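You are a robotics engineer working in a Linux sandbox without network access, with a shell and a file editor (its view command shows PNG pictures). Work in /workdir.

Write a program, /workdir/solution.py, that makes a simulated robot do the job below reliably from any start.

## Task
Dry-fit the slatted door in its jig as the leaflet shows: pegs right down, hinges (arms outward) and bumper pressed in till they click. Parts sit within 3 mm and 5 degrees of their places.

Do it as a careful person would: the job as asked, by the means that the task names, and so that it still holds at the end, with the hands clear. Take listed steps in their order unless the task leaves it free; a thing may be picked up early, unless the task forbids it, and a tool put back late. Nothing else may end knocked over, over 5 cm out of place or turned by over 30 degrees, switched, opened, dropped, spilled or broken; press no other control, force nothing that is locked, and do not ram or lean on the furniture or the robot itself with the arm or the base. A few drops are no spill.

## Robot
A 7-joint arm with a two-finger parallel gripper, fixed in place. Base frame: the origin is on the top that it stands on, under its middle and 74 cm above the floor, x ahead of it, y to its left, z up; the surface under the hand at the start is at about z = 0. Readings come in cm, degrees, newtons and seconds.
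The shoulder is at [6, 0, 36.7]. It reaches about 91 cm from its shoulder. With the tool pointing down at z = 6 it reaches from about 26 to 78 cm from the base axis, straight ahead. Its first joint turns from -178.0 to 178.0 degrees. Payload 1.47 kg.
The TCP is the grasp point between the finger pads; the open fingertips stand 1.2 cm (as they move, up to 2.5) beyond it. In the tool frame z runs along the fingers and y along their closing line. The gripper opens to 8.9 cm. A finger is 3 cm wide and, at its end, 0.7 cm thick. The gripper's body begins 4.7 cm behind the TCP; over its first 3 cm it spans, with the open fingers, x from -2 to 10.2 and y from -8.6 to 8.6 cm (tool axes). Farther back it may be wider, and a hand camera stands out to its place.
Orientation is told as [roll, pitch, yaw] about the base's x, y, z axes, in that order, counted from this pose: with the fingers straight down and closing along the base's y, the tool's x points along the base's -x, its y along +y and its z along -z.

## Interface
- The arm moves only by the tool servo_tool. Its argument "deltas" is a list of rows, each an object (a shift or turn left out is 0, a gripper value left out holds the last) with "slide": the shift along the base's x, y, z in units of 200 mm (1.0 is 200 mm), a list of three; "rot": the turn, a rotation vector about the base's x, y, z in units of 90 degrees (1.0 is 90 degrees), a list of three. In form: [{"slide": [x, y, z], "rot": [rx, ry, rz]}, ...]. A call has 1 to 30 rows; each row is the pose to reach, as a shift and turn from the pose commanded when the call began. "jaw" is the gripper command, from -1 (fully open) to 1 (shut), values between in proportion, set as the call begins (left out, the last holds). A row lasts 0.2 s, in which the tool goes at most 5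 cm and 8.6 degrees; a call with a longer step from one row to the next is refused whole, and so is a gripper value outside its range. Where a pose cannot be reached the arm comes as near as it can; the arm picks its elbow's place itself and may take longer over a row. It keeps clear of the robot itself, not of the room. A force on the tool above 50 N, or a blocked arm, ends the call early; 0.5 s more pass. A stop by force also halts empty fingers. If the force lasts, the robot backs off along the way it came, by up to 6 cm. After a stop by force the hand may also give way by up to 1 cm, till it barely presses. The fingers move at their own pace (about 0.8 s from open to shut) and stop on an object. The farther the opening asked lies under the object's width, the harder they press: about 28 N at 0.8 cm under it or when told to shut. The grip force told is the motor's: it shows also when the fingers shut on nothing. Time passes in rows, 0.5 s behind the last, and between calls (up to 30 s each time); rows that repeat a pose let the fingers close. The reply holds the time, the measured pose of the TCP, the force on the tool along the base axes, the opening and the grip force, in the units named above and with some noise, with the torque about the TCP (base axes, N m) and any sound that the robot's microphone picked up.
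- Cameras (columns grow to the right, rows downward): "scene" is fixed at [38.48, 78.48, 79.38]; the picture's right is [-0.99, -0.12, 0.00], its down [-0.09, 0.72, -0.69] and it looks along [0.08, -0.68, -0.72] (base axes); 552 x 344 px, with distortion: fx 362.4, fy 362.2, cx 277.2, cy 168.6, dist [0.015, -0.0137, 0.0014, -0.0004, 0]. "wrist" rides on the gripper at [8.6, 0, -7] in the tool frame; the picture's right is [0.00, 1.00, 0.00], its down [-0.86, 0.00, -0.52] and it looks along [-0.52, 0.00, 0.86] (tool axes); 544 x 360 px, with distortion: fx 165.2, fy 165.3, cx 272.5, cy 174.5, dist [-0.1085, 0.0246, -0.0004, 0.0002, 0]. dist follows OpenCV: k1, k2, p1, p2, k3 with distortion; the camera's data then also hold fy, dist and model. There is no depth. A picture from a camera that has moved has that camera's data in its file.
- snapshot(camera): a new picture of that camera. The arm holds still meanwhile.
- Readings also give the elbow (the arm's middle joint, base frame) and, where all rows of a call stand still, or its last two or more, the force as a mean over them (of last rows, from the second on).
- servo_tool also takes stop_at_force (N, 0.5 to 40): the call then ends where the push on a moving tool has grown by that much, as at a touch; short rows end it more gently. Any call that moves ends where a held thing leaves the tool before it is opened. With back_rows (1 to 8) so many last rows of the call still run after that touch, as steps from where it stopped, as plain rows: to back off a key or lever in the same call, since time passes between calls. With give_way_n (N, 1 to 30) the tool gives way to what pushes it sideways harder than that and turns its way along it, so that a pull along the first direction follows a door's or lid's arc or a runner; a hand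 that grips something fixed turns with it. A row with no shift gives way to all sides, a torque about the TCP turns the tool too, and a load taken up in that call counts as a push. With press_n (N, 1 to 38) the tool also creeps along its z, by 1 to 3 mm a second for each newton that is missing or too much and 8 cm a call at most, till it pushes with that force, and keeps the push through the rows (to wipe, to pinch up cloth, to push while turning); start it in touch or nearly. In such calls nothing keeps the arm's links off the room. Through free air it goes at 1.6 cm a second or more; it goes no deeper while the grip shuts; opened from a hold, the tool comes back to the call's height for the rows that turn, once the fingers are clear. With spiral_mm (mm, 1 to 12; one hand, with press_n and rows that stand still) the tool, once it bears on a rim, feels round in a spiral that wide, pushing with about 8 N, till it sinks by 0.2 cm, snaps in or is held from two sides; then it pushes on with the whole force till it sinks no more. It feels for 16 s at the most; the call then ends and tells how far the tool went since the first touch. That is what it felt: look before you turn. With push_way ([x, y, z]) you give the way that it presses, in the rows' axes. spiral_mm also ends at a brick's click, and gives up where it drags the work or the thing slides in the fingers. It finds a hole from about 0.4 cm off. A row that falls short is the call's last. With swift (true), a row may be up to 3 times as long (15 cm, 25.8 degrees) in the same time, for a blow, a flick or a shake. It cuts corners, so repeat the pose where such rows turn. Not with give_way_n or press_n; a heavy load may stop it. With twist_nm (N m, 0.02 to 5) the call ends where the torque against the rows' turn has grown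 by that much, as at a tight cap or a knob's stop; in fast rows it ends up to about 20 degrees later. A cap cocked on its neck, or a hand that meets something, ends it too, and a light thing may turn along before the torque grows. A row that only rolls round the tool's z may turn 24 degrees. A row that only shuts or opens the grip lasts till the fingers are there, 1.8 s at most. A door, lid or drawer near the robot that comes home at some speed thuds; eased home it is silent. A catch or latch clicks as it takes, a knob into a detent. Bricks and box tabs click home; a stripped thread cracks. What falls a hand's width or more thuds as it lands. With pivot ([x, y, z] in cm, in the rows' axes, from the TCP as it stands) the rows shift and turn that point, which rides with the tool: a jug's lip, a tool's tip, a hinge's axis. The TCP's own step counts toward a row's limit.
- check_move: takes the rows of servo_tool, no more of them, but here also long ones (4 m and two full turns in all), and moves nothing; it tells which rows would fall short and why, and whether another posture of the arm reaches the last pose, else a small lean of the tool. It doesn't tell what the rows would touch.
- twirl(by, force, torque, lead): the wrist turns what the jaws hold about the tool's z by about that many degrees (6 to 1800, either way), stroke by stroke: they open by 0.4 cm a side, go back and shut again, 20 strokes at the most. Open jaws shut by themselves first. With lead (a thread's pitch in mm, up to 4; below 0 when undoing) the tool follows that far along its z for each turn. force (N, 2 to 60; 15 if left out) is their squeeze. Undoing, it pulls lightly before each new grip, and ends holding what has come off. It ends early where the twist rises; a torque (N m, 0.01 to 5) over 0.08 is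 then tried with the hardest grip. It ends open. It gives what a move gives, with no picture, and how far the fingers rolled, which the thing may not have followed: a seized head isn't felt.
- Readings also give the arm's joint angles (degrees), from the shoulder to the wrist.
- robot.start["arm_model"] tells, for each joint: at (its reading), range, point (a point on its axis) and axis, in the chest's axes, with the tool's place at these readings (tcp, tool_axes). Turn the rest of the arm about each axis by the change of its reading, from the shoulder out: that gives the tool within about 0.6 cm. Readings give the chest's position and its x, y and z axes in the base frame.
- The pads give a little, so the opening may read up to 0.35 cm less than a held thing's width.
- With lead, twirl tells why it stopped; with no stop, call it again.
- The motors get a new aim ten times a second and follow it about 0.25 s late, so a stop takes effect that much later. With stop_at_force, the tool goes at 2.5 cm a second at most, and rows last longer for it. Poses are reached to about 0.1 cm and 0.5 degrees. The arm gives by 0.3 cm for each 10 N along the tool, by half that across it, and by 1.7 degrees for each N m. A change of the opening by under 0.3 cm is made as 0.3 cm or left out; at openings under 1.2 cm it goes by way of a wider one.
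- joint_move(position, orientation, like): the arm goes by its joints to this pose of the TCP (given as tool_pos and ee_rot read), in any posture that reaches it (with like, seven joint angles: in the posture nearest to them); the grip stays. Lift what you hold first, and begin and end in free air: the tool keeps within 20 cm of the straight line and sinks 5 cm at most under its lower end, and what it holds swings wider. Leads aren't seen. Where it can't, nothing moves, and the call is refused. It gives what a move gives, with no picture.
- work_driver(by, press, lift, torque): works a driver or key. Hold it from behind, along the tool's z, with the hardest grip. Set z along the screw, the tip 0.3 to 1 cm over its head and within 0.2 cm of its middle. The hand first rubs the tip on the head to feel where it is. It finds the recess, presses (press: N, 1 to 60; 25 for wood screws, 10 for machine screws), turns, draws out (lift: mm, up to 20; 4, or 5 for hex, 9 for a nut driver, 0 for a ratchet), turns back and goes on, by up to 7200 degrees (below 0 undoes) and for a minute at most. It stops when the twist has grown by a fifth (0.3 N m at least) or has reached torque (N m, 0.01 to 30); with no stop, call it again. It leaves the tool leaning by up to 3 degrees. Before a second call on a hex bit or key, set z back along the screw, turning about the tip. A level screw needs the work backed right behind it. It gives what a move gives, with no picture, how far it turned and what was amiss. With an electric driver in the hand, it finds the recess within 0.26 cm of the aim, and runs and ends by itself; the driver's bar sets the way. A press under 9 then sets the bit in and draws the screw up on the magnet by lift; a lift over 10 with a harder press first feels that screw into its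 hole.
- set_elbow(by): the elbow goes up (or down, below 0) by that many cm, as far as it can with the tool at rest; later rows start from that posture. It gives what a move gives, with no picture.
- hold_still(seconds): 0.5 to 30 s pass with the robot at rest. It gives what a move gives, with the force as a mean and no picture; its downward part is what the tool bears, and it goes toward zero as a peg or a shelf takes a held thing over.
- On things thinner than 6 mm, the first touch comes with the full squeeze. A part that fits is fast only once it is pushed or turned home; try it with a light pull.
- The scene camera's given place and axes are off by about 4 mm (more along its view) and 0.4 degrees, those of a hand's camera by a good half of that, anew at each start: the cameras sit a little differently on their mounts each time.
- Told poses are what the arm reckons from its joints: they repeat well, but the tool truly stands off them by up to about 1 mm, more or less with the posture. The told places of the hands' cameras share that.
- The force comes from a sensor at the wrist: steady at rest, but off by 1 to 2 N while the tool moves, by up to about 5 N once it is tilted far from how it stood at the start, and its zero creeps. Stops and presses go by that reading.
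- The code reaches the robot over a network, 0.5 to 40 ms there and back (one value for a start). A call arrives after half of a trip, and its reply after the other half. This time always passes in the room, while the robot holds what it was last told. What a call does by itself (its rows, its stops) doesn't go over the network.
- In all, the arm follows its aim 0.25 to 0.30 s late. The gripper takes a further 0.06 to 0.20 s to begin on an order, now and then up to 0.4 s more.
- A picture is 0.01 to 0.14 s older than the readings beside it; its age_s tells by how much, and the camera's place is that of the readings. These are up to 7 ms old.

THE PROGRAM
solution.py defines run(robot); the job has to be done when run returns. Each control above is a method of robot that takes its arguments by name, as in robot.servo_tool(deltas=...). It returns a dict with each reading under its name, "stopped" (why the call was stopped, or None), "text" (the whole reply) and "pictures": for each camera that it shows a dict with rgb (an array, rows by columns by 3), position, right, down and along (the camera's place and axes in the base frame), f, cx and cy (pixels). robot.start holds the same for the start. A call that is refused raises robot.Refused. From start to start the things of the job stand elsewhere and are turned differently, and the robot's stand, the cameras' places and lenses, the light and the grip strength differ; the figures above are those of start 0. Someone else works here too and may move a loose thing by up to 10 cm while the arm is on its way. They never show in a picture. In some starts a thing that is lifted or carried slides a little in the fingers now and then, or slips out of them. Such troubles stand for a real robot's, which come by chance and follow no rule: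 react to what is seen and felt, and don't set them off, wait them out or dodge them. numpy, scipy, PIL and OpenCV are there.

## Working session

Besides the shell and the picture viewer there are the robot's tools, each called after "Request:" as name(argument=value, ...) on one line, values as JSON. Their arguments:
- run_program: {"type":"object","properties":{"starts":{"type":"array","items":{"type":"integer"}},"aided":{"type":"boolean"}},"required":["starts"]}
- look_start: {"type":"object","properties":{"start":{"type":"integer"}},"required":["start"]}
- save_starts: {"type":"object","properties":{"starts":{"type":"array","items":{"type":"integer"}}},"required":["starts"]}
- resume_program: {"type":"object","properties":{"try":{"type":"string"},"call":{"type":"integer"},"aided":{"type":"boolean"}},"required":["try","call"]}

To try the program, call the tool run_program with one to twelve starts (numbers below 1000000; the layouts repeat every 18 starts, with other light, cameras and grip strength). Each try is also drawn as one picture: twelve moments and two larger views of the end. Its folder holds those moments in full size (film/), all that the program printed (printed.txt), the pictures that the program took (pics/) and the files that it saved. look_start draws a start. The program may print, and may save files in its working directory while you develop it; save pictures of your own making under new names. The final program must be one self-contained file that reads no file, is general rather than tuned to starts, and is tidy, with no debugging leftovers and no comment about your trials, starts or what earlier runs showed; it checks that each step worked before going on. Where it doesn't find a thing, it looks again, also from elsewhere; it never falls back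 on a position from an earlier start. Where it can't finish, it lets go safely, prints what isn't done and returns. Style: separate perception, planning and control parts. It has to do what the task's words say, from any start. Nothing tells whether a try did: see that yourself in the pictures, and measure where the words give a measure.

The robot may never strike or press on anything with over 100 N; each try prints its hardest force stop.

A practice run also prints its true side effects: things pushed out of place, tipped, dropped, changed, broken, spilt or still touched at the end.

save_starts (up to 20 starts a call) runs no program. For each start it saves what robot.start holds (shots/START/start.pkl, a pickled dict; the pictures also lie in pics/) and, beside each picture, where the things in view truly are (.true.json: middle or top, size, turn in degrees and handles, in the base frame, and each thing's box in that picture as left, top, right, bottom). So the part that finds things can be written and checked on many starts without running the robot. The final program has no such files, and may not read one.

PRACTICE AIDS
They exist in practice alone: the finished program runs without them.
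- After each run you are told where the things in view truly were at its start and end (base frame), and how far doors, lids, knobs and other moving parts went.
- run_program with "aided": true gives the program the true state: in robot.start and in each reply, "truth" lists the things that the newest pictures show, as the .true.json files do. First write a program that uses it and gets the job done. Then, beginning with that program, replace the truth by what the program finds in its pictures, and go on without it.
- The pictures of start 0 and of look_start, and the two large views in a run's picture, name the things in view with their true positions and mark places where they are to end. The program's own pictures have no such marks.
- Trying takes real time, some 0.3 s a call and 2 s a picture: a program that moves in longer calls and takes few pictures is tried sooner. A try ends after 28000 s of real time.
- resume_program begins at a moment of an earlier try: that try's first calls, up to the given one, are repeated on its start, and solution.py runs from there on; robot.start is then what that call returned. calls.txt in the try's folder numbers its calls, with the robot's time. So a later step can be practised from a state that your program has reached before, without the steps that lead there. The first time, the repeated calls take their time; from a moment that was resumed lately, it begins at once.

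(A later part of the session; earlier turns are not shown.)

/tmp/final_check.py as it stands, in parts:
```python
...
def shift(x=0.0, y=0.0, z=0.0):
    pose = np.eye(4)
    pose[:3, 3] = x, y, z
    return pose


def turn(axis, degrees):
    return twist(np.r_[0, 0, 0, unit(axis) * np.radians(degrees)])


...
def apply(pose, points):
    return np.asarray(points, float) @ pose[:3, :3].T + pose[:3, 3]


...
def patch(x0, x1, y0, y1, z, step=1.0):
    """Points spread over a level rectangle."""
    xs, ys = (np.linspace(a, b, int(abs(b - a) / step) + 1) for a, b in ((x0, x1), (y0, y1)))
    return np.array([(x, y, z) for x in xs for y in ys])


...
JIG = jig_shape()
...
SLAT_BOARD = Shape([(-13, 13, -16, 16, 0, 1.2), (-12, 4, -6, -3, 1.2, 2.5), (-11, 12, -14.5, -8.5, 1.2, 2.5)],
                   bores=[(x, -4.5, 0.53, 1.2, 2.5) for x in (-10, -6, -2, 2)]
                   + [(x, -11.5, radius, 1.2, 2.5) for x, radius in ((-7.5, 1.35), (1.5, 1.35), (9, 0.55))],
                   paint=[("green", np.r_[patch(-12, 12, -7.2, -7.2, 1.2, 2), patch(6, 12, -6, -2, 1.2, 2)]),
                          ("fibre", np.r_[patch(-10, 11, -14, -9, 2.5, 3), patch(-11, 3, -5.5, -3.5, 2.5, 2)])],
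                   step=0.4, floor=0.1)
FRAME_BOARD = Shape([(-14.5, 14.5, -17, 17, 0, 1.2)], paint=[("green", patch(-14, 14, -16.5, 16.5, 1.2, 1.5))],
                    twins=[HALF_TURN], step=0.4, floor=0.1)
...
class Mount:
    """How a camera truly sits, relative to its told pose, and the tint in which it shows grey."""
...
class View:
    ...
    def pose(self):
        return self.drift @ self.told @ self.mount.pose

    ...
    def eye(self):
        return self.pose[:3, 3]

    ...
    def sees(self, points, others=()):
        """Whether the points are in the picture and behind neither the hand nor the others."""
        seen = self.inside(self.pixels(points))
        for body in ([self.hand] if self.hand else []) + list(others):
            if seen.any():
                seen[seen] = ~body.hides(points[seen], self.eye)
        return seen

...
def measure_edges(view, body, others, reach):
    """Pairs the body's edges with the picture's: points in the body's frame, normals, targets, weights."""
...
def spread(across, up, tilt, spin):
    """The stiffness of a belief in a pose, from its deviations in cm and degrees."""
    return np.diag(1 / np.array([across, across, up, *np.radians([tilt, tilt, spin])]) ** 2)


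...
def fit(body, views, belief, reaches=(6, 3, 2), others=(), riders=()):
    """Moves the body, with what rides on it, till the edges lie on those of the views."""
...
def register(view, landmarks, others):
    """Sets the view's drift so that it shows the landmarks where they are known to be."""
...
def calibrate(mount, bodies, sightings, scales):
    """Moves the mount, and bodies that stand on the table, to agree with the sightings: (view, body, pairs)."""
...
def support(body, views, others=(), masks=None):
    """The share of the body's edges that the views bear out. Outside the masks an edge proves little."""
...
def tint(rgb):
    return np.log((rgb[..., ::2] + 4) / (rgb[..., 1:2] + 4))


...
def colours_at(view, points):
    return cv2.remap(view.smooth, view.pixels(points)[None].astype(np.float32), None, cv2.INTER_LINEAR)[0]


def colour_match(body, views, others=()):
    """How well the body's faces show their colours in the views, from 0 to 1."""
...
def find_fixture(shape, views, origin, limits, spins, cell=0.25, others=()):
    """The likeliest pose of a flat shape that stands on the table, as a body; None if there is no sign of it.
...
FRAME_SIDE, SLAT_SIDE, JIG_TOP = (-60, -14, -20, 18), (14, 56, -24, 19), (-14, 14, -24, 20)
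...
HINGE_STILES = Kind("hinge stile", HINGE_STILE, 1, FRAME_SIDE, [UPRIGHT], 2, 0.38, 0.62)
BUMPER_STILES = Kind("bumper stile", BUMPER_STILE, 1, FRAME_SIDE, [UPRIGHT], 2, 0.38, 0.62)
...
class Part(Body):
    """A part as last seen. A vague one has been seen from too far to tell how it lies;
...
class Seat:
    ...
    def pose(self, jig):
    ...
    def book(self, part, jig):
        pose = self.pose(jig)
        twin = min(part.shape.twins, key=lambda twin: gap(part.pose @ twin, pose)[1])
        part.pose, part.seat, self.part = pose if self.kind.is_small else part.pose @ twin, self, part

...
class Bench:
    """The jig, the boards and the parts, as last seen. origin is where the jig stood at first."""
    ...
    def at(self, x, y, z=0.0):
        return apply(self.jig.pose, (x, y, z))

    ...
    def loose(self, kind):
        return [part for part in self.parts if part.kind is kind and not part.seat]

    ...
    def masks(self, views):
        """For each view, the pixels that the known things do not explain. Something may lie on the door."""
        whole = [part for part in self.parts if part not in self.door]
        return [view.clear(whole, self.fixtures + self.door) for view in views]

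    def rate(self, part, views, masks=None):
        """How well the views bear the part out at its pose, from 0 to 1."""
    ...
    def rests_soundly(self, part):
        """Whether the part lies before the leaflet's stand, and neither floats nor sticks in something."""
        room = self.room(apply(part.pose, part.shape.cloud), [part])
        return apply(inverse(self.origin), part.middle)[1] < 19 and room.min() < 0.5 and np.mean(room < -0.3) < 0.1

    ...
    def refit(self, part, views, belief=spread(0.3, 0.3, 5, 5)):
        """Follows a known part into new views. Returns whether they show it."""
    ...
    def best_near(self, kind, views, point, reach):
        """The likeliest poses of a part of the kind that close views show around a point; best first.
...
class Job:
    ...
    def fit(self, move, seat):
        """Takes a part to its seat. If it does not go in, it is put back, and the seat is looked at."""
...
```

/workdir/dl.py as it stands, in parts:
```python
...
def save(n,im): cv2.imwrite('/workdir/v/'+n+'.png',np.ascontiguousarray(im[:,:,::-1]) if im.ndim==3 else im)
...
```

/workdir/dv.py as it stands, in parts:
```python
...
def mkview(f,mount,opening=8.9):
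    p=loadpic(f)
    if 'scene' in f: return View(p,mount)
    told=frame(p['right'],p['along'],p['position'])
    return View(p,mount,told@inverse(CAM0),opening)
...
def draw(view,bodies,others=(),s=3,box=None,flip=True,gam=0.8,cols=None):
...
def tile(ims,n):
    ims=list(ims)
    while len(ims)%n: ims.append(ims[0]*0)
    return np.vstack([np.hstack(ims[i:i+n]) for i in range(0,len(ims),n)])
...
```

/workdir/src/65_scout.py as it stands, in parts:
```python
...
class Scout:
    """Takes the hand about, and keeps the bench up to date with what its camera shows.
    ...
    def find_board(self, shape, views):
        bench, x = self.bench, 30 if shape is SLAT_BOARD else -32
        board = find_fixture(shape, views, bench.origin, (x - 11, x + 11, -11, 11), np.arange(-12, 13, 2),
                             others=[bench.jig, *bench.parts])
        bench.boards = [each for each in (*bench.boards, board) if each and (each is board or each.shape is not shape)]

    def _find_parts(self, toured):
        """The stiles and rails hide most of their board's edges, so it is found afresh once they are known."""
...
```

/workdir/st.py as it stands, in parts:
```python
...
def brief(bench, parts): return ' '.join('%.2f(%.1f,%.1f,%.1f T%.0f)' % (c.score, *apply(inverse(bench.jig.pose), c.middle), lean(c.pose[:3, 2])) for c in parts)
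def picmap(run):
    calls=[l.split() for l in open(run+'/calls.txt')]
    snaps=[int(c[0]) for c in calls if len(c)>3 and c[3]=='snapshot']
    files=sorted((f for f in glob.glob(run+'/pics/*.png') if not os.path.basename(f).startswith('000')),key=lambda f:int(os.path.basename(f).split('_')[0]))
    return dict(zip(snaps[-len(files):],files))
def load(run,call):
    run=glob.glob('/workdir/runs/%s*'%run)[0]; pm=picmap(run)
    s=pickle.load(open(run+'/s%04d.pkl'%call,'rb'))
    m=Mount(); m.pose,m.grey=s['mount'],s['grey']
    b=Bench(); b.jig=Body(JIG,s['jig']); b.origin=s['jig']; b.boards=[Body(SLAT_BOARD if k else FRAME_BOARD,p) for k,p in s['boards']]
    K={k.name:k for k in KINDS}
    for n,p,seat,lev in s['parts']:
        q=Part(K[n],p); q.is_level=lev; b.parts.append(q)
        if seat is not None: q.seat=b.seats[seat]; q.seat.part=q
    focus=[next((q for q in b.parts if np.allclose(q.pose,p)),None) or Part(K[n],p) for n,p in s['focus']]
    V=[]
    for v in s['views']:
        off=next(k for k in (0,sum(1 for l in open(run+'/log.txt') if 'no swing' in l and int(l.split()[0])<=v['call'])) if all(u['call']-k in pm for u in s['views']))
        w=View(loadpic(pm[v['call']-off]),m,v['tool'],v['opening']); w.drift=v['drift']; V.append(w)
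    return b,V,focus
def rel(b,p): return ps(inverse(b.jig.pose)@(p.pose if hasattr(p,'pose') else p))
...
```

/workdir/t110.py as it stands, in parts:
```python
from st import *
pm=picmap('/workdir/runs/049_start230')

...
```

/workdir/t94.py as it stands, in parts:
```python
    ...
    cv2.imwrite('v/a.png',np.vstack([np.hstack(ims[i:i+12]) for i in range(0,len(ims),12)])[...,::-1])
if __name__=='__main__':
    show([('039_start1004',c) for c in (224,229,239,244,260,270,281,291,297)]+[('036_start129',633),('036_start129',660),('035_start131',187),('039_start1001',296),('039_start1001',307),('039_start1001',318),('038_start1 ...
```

View /workdir/v/a.png

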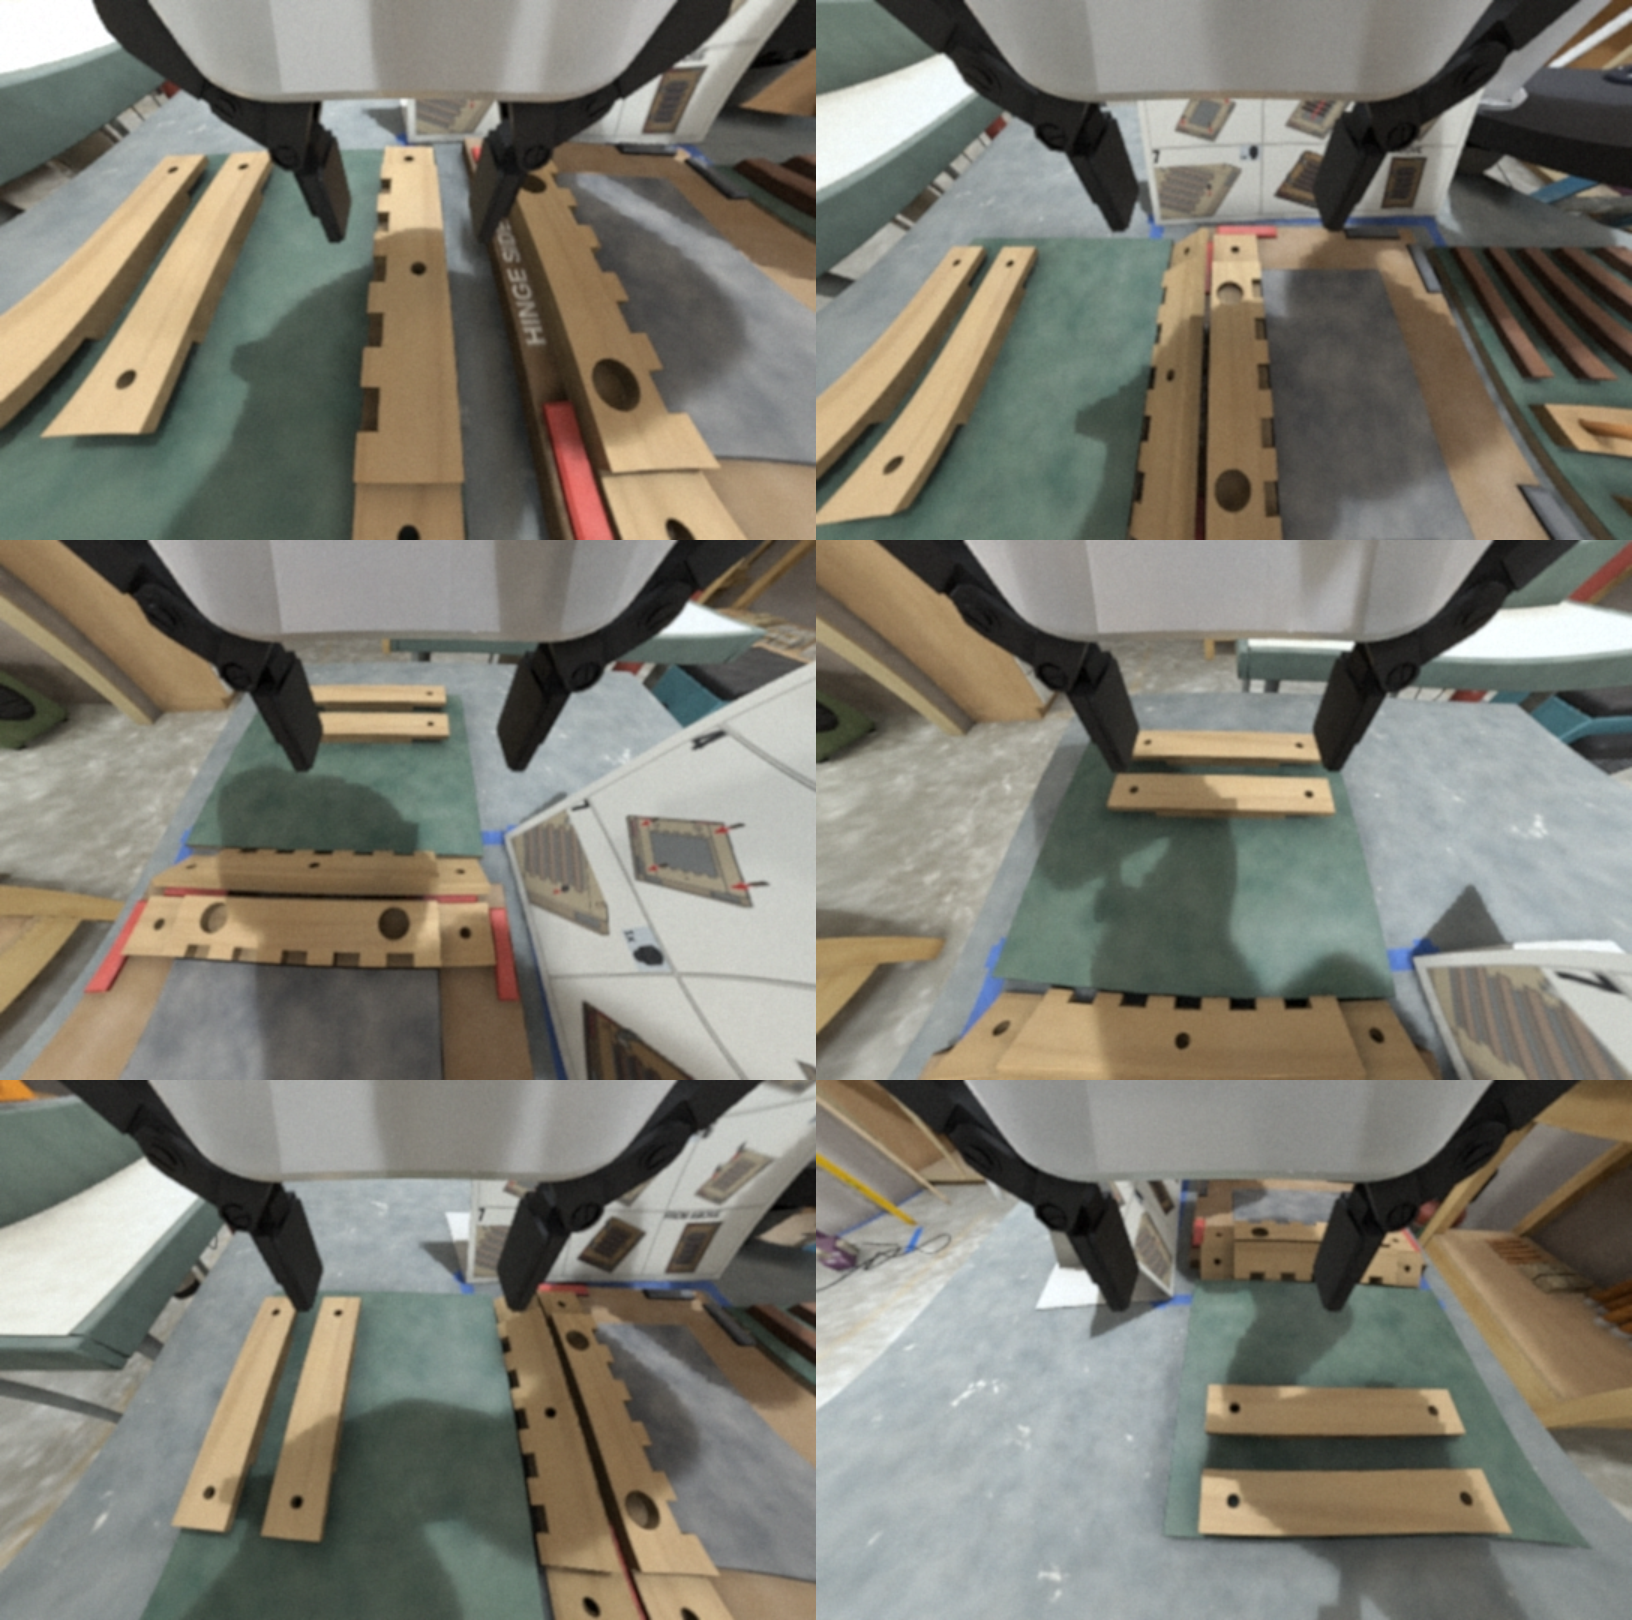

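```bash
cd /workdir; cat > rb.py <<'E'
"""rebuild a bench from a final-build run's survey pictures"""
from st import *
def rebuild(run):
    run=glob.glob('/workdir/runs/%s*'%run)[0]; pm=picmap(run); calls=list(pm)
    b=Bench(); m=Mount()
    sc=mkview(pm[calls[0]],Mount())
    b.jig=find_fixture(JIG,[sc],np.eye(4),(-20,85,-75,75),np.arange(0,360,4),0.8); b.origin=b.jig.pose
    views=[mkview(pm[c],m) for c in calls[1:4]]; S=[]
    for v in views:
        j=find_fixture(JIG,[v],b.jig.pose,(-6,6,-6,6),np.arange(-4,5)); fit(j,[v],spread(1,.5,.6,2),(5,3,2)); S.append((v,b.jig,measure_edges(v,j,[],2)))
    calibrate(m,[b.jig],S,(60,30,10,5,3,1,1))
    pad=apply(b.jig.pose,patch(-6,6,-10,10,2.6))
    m.grey=np.median(np.concatenate([tint(colours_at(v,pad[v.sees(pad)])) for v in views]),axis=0)
    toured={SLAT_SIDE:[mkview(pm[c],m) for c in calls[4:10]],FRAME_SIDE:[mkview(pm[c],m) for c in calls[10:14]]}
    s=Scout(None,b,None)
    for shape,side in ((SLAT_BOARD,SLAT_SIDE),(FRAME_BOARD,FRAME_SIDE)): s.find_board(shape,toured[side])
    for reach in (4,2):
        S=[(v,body,measure_edges(v,body,b.bodies,reach)) for v in sum(toured.values(),views) for body in b.landmarks]
        calibrate(m,b.landmarks,S,(2,1,.7))
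    b.origin=b.jig.pose
    import builtins; globals()['report']=lambda s:None
    dv_globals=Scout._find_parts.__globals__; dv_globals['report']=lambda s:None; dv_globals['brief']=brief
    s._find_parts(toured)
    return b,m,pm
def dump(b,m,f,call=0):
    pickle.dump(dict(name='x',call=call,views=[],mount=m.pose,grey=m.grey,jig=b.jig.pose,boards=[(x.shape is SLAT_BOARD,x.pose) for x in b.boards],
      parts=[(p.kind.name,p.pose,p.seat and b.seats.index(p.seat),p.is_level) for p in b.parts],focus=[]),open(f,'wb'))
if __name__=='__main__':
    b,m,pm=rebuild('049_start230')
    for p in b.parts: print(p.kind.name,rel(b,p),'%.2f'%p.score)
    print([rel(b,x) for x in b.boards])
    V=[mkview(pm[c],m) for c in (85,88)]
    h=b.loose(HINGE_STILES)[0]; h.pose=b.seats[0].pose(b.jig); b.parts.remove(b.loose(BUMPER_STILES)[0])
    for v in V: register(v,b.landmarks,b.bodies)
    b.refit(h,V); print(rel(b,h),h.score); b.seats[0].book(h,b.jig)
    dump(b,m,'runs/049_start230/s0083.pkl',83)
E
time python3 rb.py
```

```text
stock hinge stile 0.74(-28.6,0.3,2.1 T1) 0.00(-20.6,0.1,2.1 T1) 0.00(-28.8,-3.9,2.1 T1) 0.00(-28.5,4.4,2.1 T1) 0.00(-20.8,-4.1,2.1 T1) 0.00(-28.9,-8.0,2.2 T1)
stock bumper stile 0.62(-20.6,0.1,2.1 T1) 0.27(-20.5,4.2,2.1 T1) 0.26(-20.8,-4.1,2.1 T1) 0.22(-20.9,-8.3,2.2 T1) 0.19(-43.6,3.3,2.2 T1) 0.15(-36.2,2.0,2.2 T3)
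stock rail 0.77(-36.4,2.6,2.2 T0) 0.76(-43.8,2.8,2.2 T0) 0.34(-36.3,5.5,2.2 T0) 0.33(-36.5,-0.4,2.2 T0) 0.25(-43.9,5.7,2.0 T1) 0.20(-36.6,-5.5,2.2 T0) 0.20(-40.1,1.9,2.0 T3)
stock slat 0.63(25.0,7.2,1.7 T2) 0.62(20.0,7.3,1.6 T4) 0.60(30.0,7.2,1.7 T0) 0.60(39.9,7.1,1.9 T3) 0.58(34.9,7.1,1.8 T2) 0.34(30.0,1.9,1.8 T1) 0.31(20.0,1.7,1.6 T3) 0.27(25.0,1.6,1.6 T1) 0.21(20.3,10.7,2.3 T82) 0.17(34.0,1.9,2.2 T84)
hinge stile [-28.64 0.30 2.11 | -0.01 -0.00 -1.83] 0.74
bumper stile [-20.64 0.05 2.12 | 0.03 0.76 178.14] 0.62
rail [-36.38 2.55 2.13 | 0.00 0.00 88.14] 0.77
rail [-43.86 2.77 2.15 | 0.00 0.00 88.19] 0.76
slat [25.03 7.16 1.77 | -0.00 0.00 89.76] 0.63
slat [19.98 7.25 1.77 | -0.00 -0.00 90.08] 0.62
slat [29.98 7.11 1.77 | -0.00 0.00 90.01] 0.60
slat [39.97 7.16 1.78 | -0.00 0.00 90.05] 0.60
slat [34.93 7.15 1.77 | -0.00 -0.00 90.06] 0.58
peg [20.00 -4.48 2.95 | -0.00 0.00 -0.09] 0.55
peg [24.02 -4.46 2.94 | -0.00 0.00 -0.08] 0.56
peg [27.96 -4.54 2.92 | -0.00 0.00 -0.09] 0.60
peg [32.02 -4.50 2.91 | 0.00 0.00 -0.09] 0.57
hinge [22.47 -11.47 2.45 | 0.00 0.00 0.06] 0.57
hinge [31.47 -11.54 2.41 | 0.00 0.00 0.40] 0.44
bumper [38.98 -11.49 2.38 | 0.00 0.00 -0.08] 1.12
['[29.99 0.00 -0.08 | -0.02 0.21 -0.09]', '[-32.30 0.40 -0.00 | 0.00 0.00 -1.66]']
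[-9.49 -0.04 2.91 | -0.00 -0.00 0.04] 0.7818768308274174
real	0m28.458s
user	0m23.203s
sys	0m0.777s
```

```bash
cd /workdir; cat > t111.py <<'E'
from st import *
b,_,_=load('049_start230',83); run='/workdir/runs/049_start230'; pm=picmap(run)
s=pickle.load(open(run+'/s0083.pkl','rb')); m=Mount(); m.pose,m.grey=s['mount'],s['grey']
V=[mkview(pm[c],m) for c in (85,88)]
for v in V: register(v,b.landmarks,b.bodies)
K=BUMPER_STILES
t=time.time(); F=b.best_near(K,V,b.at(-14,0,4),14); print(brief(b,F),time.time()-t)
R=[]
for roll in (10,20,30,40):
  for z in (1.8,2.4,3):
    p=Part(K,b.jig.pose@shift(-15.2,.2,z)@turn(Z,179)@turn(Y,roll))
    fit(p,V,spread(1,1,20,20),(6,4,3,2),b.bodies); p.score=b.rate(p,V,b.masks(V)); R.append(p)
    print(roll,z,rel(b,p),'%.2f'%p.score,b.rests_soundly(p),'%.2f %.2f'%(support(p,V,b.bodies),colour_match(p,V,b.bodies)))
p=max(R,key=lambda p:p.score)
save('a',tile([draw(v,[p],b.bodies,s=2) for v in V],1))
E
python3 t111.py
```

```text
0.23(-9.7,-1.4,5.0 T14) 0.19(-9.7,-4.2,5.2 T15) 0.17(-9.6,3.0,4.7 T9) 11.113065004348755
10 1.8 [-14.89 0.14 1.79 | -1.50 14.67 179.13] 0.28 True 0.40 0.93
10 2.4 [-14.97 0.19 2.05 | 1.26 11.11 -179.93] 0.29 True 0.41 0.91
10 3 [-15.11 0.24 2.32 | 0.77 4.25 179.77] 0.36 True 0.45 0.88
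20 1.8 [-14.88 0.15 1.80 | -1.02 15.08 179.28] 0.28 True 0.39 0.93
20 2.4 [-14.88 0.16 1.93 | -0.74 14.30 179.44] 0.29 True 0.41 0.92
20 3 [-15.16 0.08 2.87 | -0.18 22.90 177.95] 0.25 True 0.35 0.87
30 1.8 [-14.87 0.10 2.51 | -1.78 31.35 177.90] 0.24 True 0.37 0.91
30 2.4 [-15.19 0.15 2.36 | -0.35 40.20 179.38] 0.55 True 0.70 0.90
30 3 [-15.19 0.15 2.36 | -0.33 40.22 179.40] 0.55 True 0.70 0.90
40 1.8 [-15.19 0.15 2.36 | -0.33 40.21 179.40] 0.55 True 0.70 0.90
40 2.4 [-15.19 0.15 2.36 | -0.32 40.22 179.40] 0.55 True 0.70 0.90
40 3 [-15.19 0.15 2.36 | -0.33 40.23 179.40] 0.55 True 0.70 0.90
```

View /workdir/v/a.png

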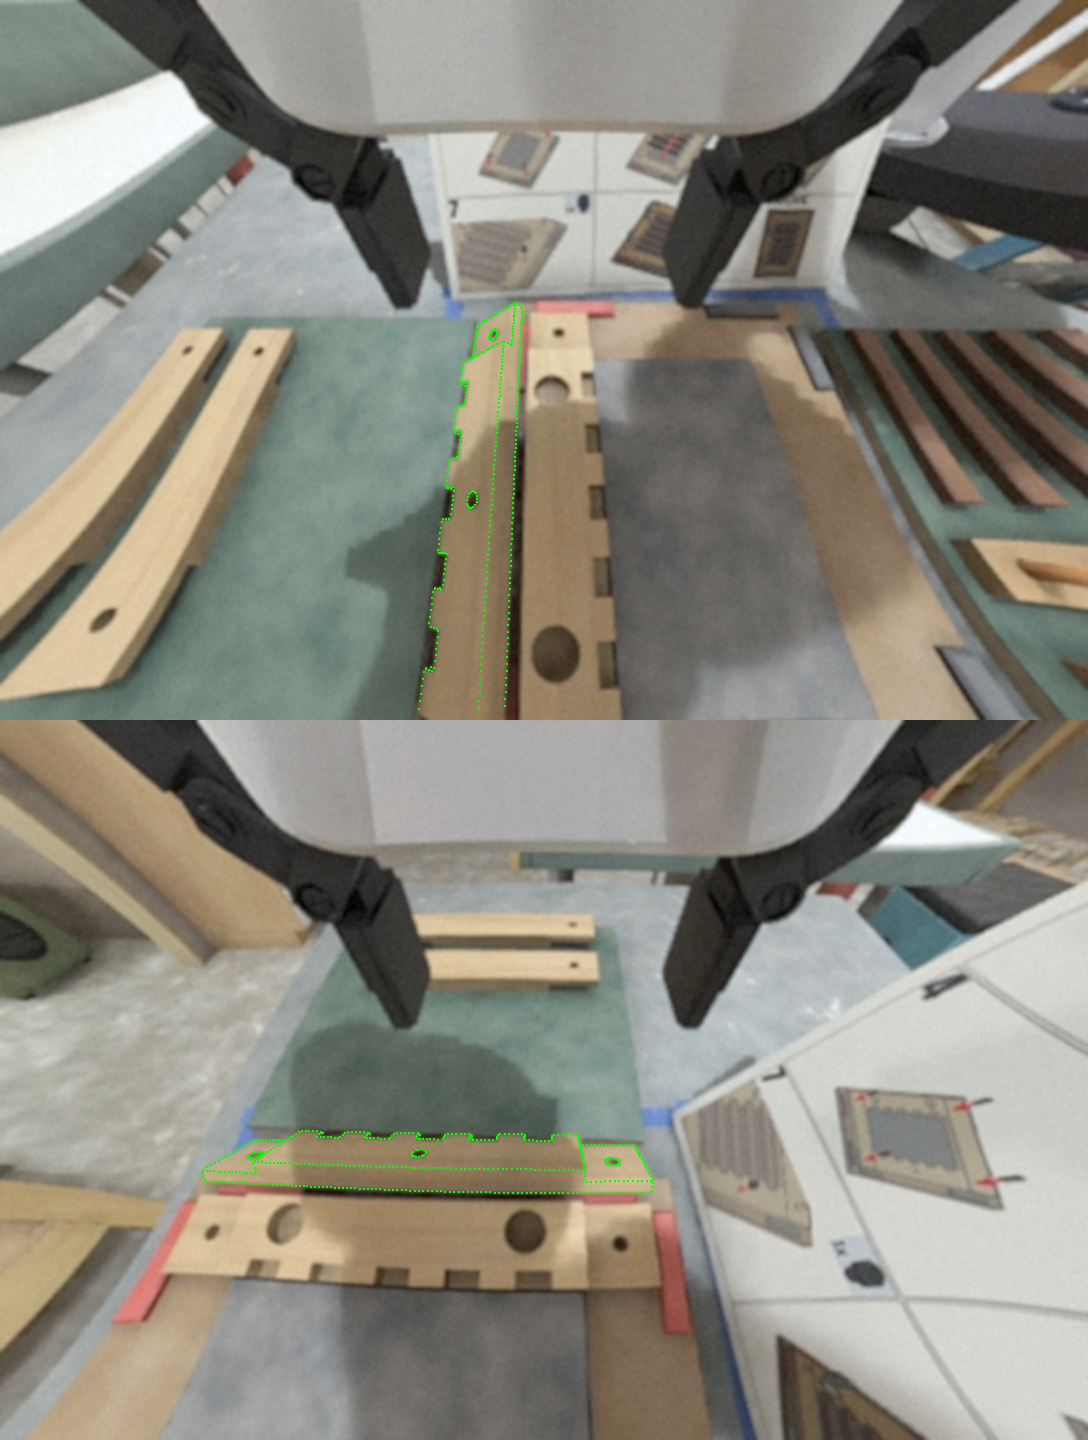

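```bash
cd /workdir; cat src/45_room.py src/60_arm.py src/00_base.py; cat cov.py | head -30
```

```text
FULLY_OPEN = 8.9
WRIST_CAMERA = np.array([8.6, 0, -7])
HAND_BODY = np.concatenate([box_points((-2.2, 2.2, -6, 6, -8, -4.7), 1.5),
                            box_points((-3.9, 3.9, -6.4, 6.4, -16, -7.7), 2),
                            box_points((6.8, 10.3, -1.8, 1.8, -10, -5), 1.2),
                            box_points((-6.8, -4, -2, 2, -15, -9.5), 2),
                            box_points((-4.6, 4.6, -4.6, 4.6, -30, -16), 3.1)])


@functools.lru_cache(maxsize=None)
def finger_points(opening):
    """Points on the fingers and their links, in the tool's frame."""
    tip, half = finger_reach(opening), opening / 2
    one = np.concatenate([box_points((-1.5, 1.5, half, half + 0.7, tip - 3.6, tip), 0.6),
                          box_points((-1.1, 1.1, half + 0.7, half + 1.2, tip - 3.6, tip - 0.72), 0.8),
                          box_points((-1.9, 1.9, half + 0.4, half + 2.0, tip - 5.8, tip - 3.9), 1.3),
                          box_points((-2, 2, half, 5.6 + 0.34 * opening, -7.7, min(-4.7, tip - 6)), 1.4)])
    return np.r_[one, one * (1, -1, 1)]


def hand_points(opening):
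    return np.r_[HAND_BODY, finger_points(opening)]


# ======================================================================================
# Control: the arm and the gripper
# ======================================================================================

class Setback(Exception):
    """A step did not work out; the job looks afresh and tries again."""


class Arm:
    """Moves the tool. pose is where it is read to be, aim is where it was last told to be."""

    def __init__(self, robot):
        self.robot, self.kinematics = robot, Kinematics(robot.start)
        self.mounts = {"wrist": Mount(), "scene": Mount()}
        self.sounds = []
        self._read(robot.start)
        self.aim, self.rest = self.pose, self.force
        self.camera, self.pictures = np.eye(4), 0

    def _read(self, reply):
        self.reply = reply  #dev
        self.stopped = reply["stopped"]
        self.pose = shift(*reply["tool_pos"])
        self.pose[:3, :3] = Rotation.from_euler("xyz", reply["ee_rot"], degrees=True).as_matrix()
        self.pose = self.pose @ FINGERS_DOWN
        self.joints, self.opening, self.elbow = np.array(reply["joint angles"]), reply["grip_width"], reply["elbow"][2]
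        self.force = np.array(reply.get("mean force", reply["contact_force"]))
        self.sounds += re.findall(r"snap|click|pop|thud", " ".join(re.findall(r"heard.*", reply["text"])))

    def view(self, camera="wrist"):
        """A new picture, once the arm has settled. The hand is in free air, so the force then counts as none."""
        self._read(self.robot.hold_still(seconds=0.5))
        picture, self.rest = self.robot.snapshot(camera=camera)["pictures"][camera], self.force
        if camera != "wrist":
            return View(picture, self.mounts[camera])
        self.pictures += 1
        seen = inverse(self.pose) @ camera_pose(picture)
        self.camera = moved(self.camera, difference(seen, self.camera) / self.pictures)
        self.pose = camera_pose(picture) @ inverse(self.camera)
        return View(picture, self.mounts[camera], self.pose, self.opening)

    def _rows(self, poses):
        steps = [difference(pose, self.aim) for pose in poses]
        return [{"slide": (step[:3] / 20).tolist(), "rot": (step[3:] / (np.pi / 2)).tolist()} for step in steps]

    def _servo(self, poses, **options):
        """Runs up to 30 rows, and keeps track of the aim that the robot holds. Returns whether they all ran."""
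        start = self.aim
        try:
            self._read(self.robot.servo_tool(deltas=self._rows(poses), **options))
        except self.robot.Refused as refusal:
            raise Setback("a move was refused") from refusal
        self.aim, load = poses[-1], np.linalg.norm(self.force - self.rest)
        trace(options, len(poses), self)  #dev
        off, askew = gap(self.pose, self.aim)
        ran = not self.stopped and off < 1.6 + 0.05 * load and askew < 6
        if not ran:
            way = unit(poses[-1][:3, 3] - start[:3, 3])
            self.aim = shift(*(way * (way @ (self.pose[:3, 3] - self.aim[:3, 3])))) @ self.aim
        off, askew = gap(self.pose, self.aim)
        if (not ran or load < 3) and (off > 0.3 or askew > 1.2):
            self.aim = self.pose
        elif ran and load < 3:
            step = difference(self.pose, self.aim)
            self.aim = moved(self.aim, 0.6 * np.r_[step[:3] * (off > 0.13), step[3:] * (askew > 0.7)])
        return ran

    def follow(self, waypoints, pace=3.5, **options):
        """Goes through the poses at up to pace cm a row. Returns whether it got to the last."""
        waypoints = list(waypoints)
        while waypoints:
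            poses, last = [], self.aim
            while waypoints and len(poses) < 30:
                (distance, angle), step = gap(waypoints[0], last), difference(waypoints[0], last)
                count = int(np.ceil(max(distance / pace, angle / 8) - 1e-6))
                poses += [moved(last, step * k / count) for k in range(1, count + 1)]
                if len(poses) <= 30:
                    last = waypoints.pop(0)
            if poses and not self._servo(poses[:30], **options):
                return False
        return True

    def line(self, goal, pace=3.5, **options):
        return self.follow([goal], pace, **options)

    def feel(self, goal, force=4.0, pace=0.1):
        """Goes slowly toward the goal. Returns whether it touched something on the way."""
        return not self.line(goal, pace, stop_at_force=force)

    def trim(self, goal):
        """Takes up what the tool stands off the goal, if that is more than the joints' play."""
        if gap(self.pose, goal)[0] > 0.1:
            self._servo([shift(*0.6 * (goal - self.pose)[:3, 3]) @ self.aim])

    def grip(self, opening):
        self._servo([self.aim], jaw=float(np.clip(1 - 2 * opening / FULLY_OPEN, -1, 1)))

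    def press(self, force, rows=5, **options):
        """Pushes straight down with a force. The aim creeps meanwhile, so it is taken up afresh."""
        start = self.pose
        self._servo([self.aim] * rows, press_n=force, push_way=[0, 0, -1], **options)
        self.aim = self.pose
        return start[2, 3] - self.pose[2, 3]

    def push(self, most):
        """Pushes down harder step by step, till it hears something or reaches the force, and eases off.
        The arm yields outward under the load, so the aim is led inward to keep the push straight.
        Returns the height at which it ended."""
        start, rest, heard = self.aim, self.force, len(self.sounds)
        inward = -unit(self.kinematics.outward(self.pose[:3, 3]))
        for _ in range(30):
            force = self.force - rest
            if force[2] > most or len(self.sounds) > heard:
                break
            down = np.clip(0.04 * (most + 1 - force[2]), 0.05, 0.25)
            if not self._servo([shift(*(down * (0.5 * inward - Z) + 0.015 * force * (1, 1, 0))) @ self.aim]):
                break
            log('    push', (self.pose - start)[:3, 3].round(2), (self.force - rest).round(1), self.reply['torque'], self.sounds[heard:])  #dev
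        height = self.pose[2, 3]
        self.line(shift(*(self.pose - start)[:3, 3]) @ start, 0.6)
        return height

    def raise_elbow(self):
        with contextlib.suppress(self.robot.Refused):
            self._read(self.robot.set_elbow(by=25))

    def repose(self, goal, joints):
        """Goes to the goal by the joints, ending in the given posture. Returns whether it did."""
        angles = Rotation.from_matrix((goal @ FINGERS_DOWN)[:3, :3]).as_euler("xyz", degrees=True)
        try:
            self._read(self.robot.joint_move(position=goal[:3, 3].tolist(), orientation=angles.tolist(),
                                             like=joints.tolist()))
        except self.robot.Refused:
            return False
        arrived = not self.stopped and gap(self.pose, goal)[0] < 0.5
        self.aim = goal if arrived else self.pose
        return arrived


"""Dry-fits the slatted door in its jig: stiles, rails, pegs, slats, hinges, bumper.

Lengths are in cm, angles in degrees, poses are 4 x 4 matrices in the robot's base frame.
The jig's frame has x from the hinge side to the bumper side and y along the stiles.
"""
import contextlib
import functools
import itertools
import re

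import cv2
import numpy as np
from scipy.linalg import block_diag
from scipy.spatial import cKDTree
from scipy.spatial.transform import Rotation

# ======================================================================================
# Geometry
# ======================================================================================

X, Y, Z = np.eye(3)


def unit(v):
    v = np.asarray(v, float)
    return v / np.maximum(np.linalg.norm(v, axis=-1, keepdims=True), 1e-12)


def shift(x=0.0, y=0.0, z=0.0):
    pose = np.eye(4)
    pose[:3, 3] = x, y, z
    return pose


def turn(axis, degrees):
    return twist(np.r_[0, 0, 0, unit(axis) * np.radians(degrees)])


def twist(step):
    """The pose of a shift (first three values) and a rotation vector in radians."""
    pose = shift(*step[:3])
    pose[:3, :3] = cv2.Rodrigues(np.array(step[3:], float))[0]
    return pose


def frame(x_axis, z_axis, origin=(0, 0, 0)):
    """The pose with this z axis whose x axis lies nearest to the given one."""
    z_axis = unit(z_axis)
    y_axis = unit(np.cross(z_axis, x_axis))
    pose = shift(*origin)
    pose[:3, :3] = np.c_[np.cross(y_axis, z_axis), y_axis, z_axis]
    return pose


def inverse(pose):
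    result = np.eye(4)
    result[:3, :3] = pose[:3, :3].T
    result[:3, 3] = -pose[:3, :3].T @ pose[:3, 3]
    return result


def apply(pose, points):
    return np.asarray(points, float) @ pose[:3, :3].T + pose[:3, 3]


def moved(pose, step):
    """The pose shifted and turned about its own origin, along and about the base axes."""
    result = pose.copy()
    result[:3, :3] = twist(step)[:3, :3] @ pose[:3, :3]
    result[:3, 3] += step[:3]
    return result


def difference(pose, start):
    """The step for which moved(start, step) is pose."""
    rotation = Rotation.from_matrix(pose[:3, :3] @ start[:3, :3].T).as_rotvec()
    return np.r_[pose[:3, 3] - start[:3, 3], rotation]


def gap(pose, other):
    """The distance and the angle between two poses."""
    step = difference(pose, other)
    return np.linalg.norm(step[:3]), np.degrees(np.linalg.norm(step[3:]))


def raised(pose, height):
    return shift(z=height) @ pose


def heading(vector):
    return np.degrees(np.arctan2(vector[1], vector[0]))


def lean(vector):
    """The angle between a direction and straight up."""
    return np.degrees(np.arccos(np.clip(unit(vector)[2], -1, 1)))


def either_way(*values):
    return sorted({sign * value for value in values for sign in (1, -1)})


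def wrap(degrees):
    return (degrees + 180) % 360 - 180


from st import *
def setup(run,call,start):
    b,V,F=load(run,call)
    st=pickle.load(open('shots/%d/start.pkl'%start,'rb'))
    return b,Planner(Kinematics(st),b)
def sample(b,kind,rng,region,rest=None,roll_on=0.6):
    while True:
        x,y=rng.uniform(*region[:2]),rng.uniform(*region[2:])
        r=rest if rest is not None else kind.rests[-1 if kind is PEGS else rng.integers(1,3)]
        local=shift(x,y)@turn(Z,rng.uniform(0,360))@r
        h=b.ground(np.array([[x,y]]))[0]
        p=Part(kind,b.jig.pose@raised(local,h))
        room=lambda: b.room(apply(p.pose,p.shape.cloud)+0.1*Z,[p]).min()
        if room()<0.02 or room()>0.2: continue
        if rest is None and rng.random()<roll_on and kind.shape.is_round:
            d=unit(np.cross(p.pose[:3,2],Z))*0.05
            for _ in range(120):
                old=p.pose; p.pose=shift(*d)@old
                if room()<0.02 or b.ground(apply(inverse(b.jig.pose),p.middle)[None,:2])[0]!=h or apply(inverse(b.jig.pose),p.middle)[1]<-20: p.pose=old; break
        return p
def trial(b,pl,p):
    b.parts.append(p); t=time.time()
    spots=pl.free_spots(p); m=pl.stand_up(p,spots); how='S'
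    if not m: m=pl.lay_out(p,spots); how='L' if m else '-'
    if not m and hasattr(pl,'rake'):
        if pl.rake(p): how='R'
    b.parts.remove(p)
    return how,m,time.time()-t
if __name__=='__main__':
    run,call,start,kn,n=sys.argv[1],int(sys.argv[2]),int(sys.argv[3]),sys.argv[4],int(sys.argv[5])
```

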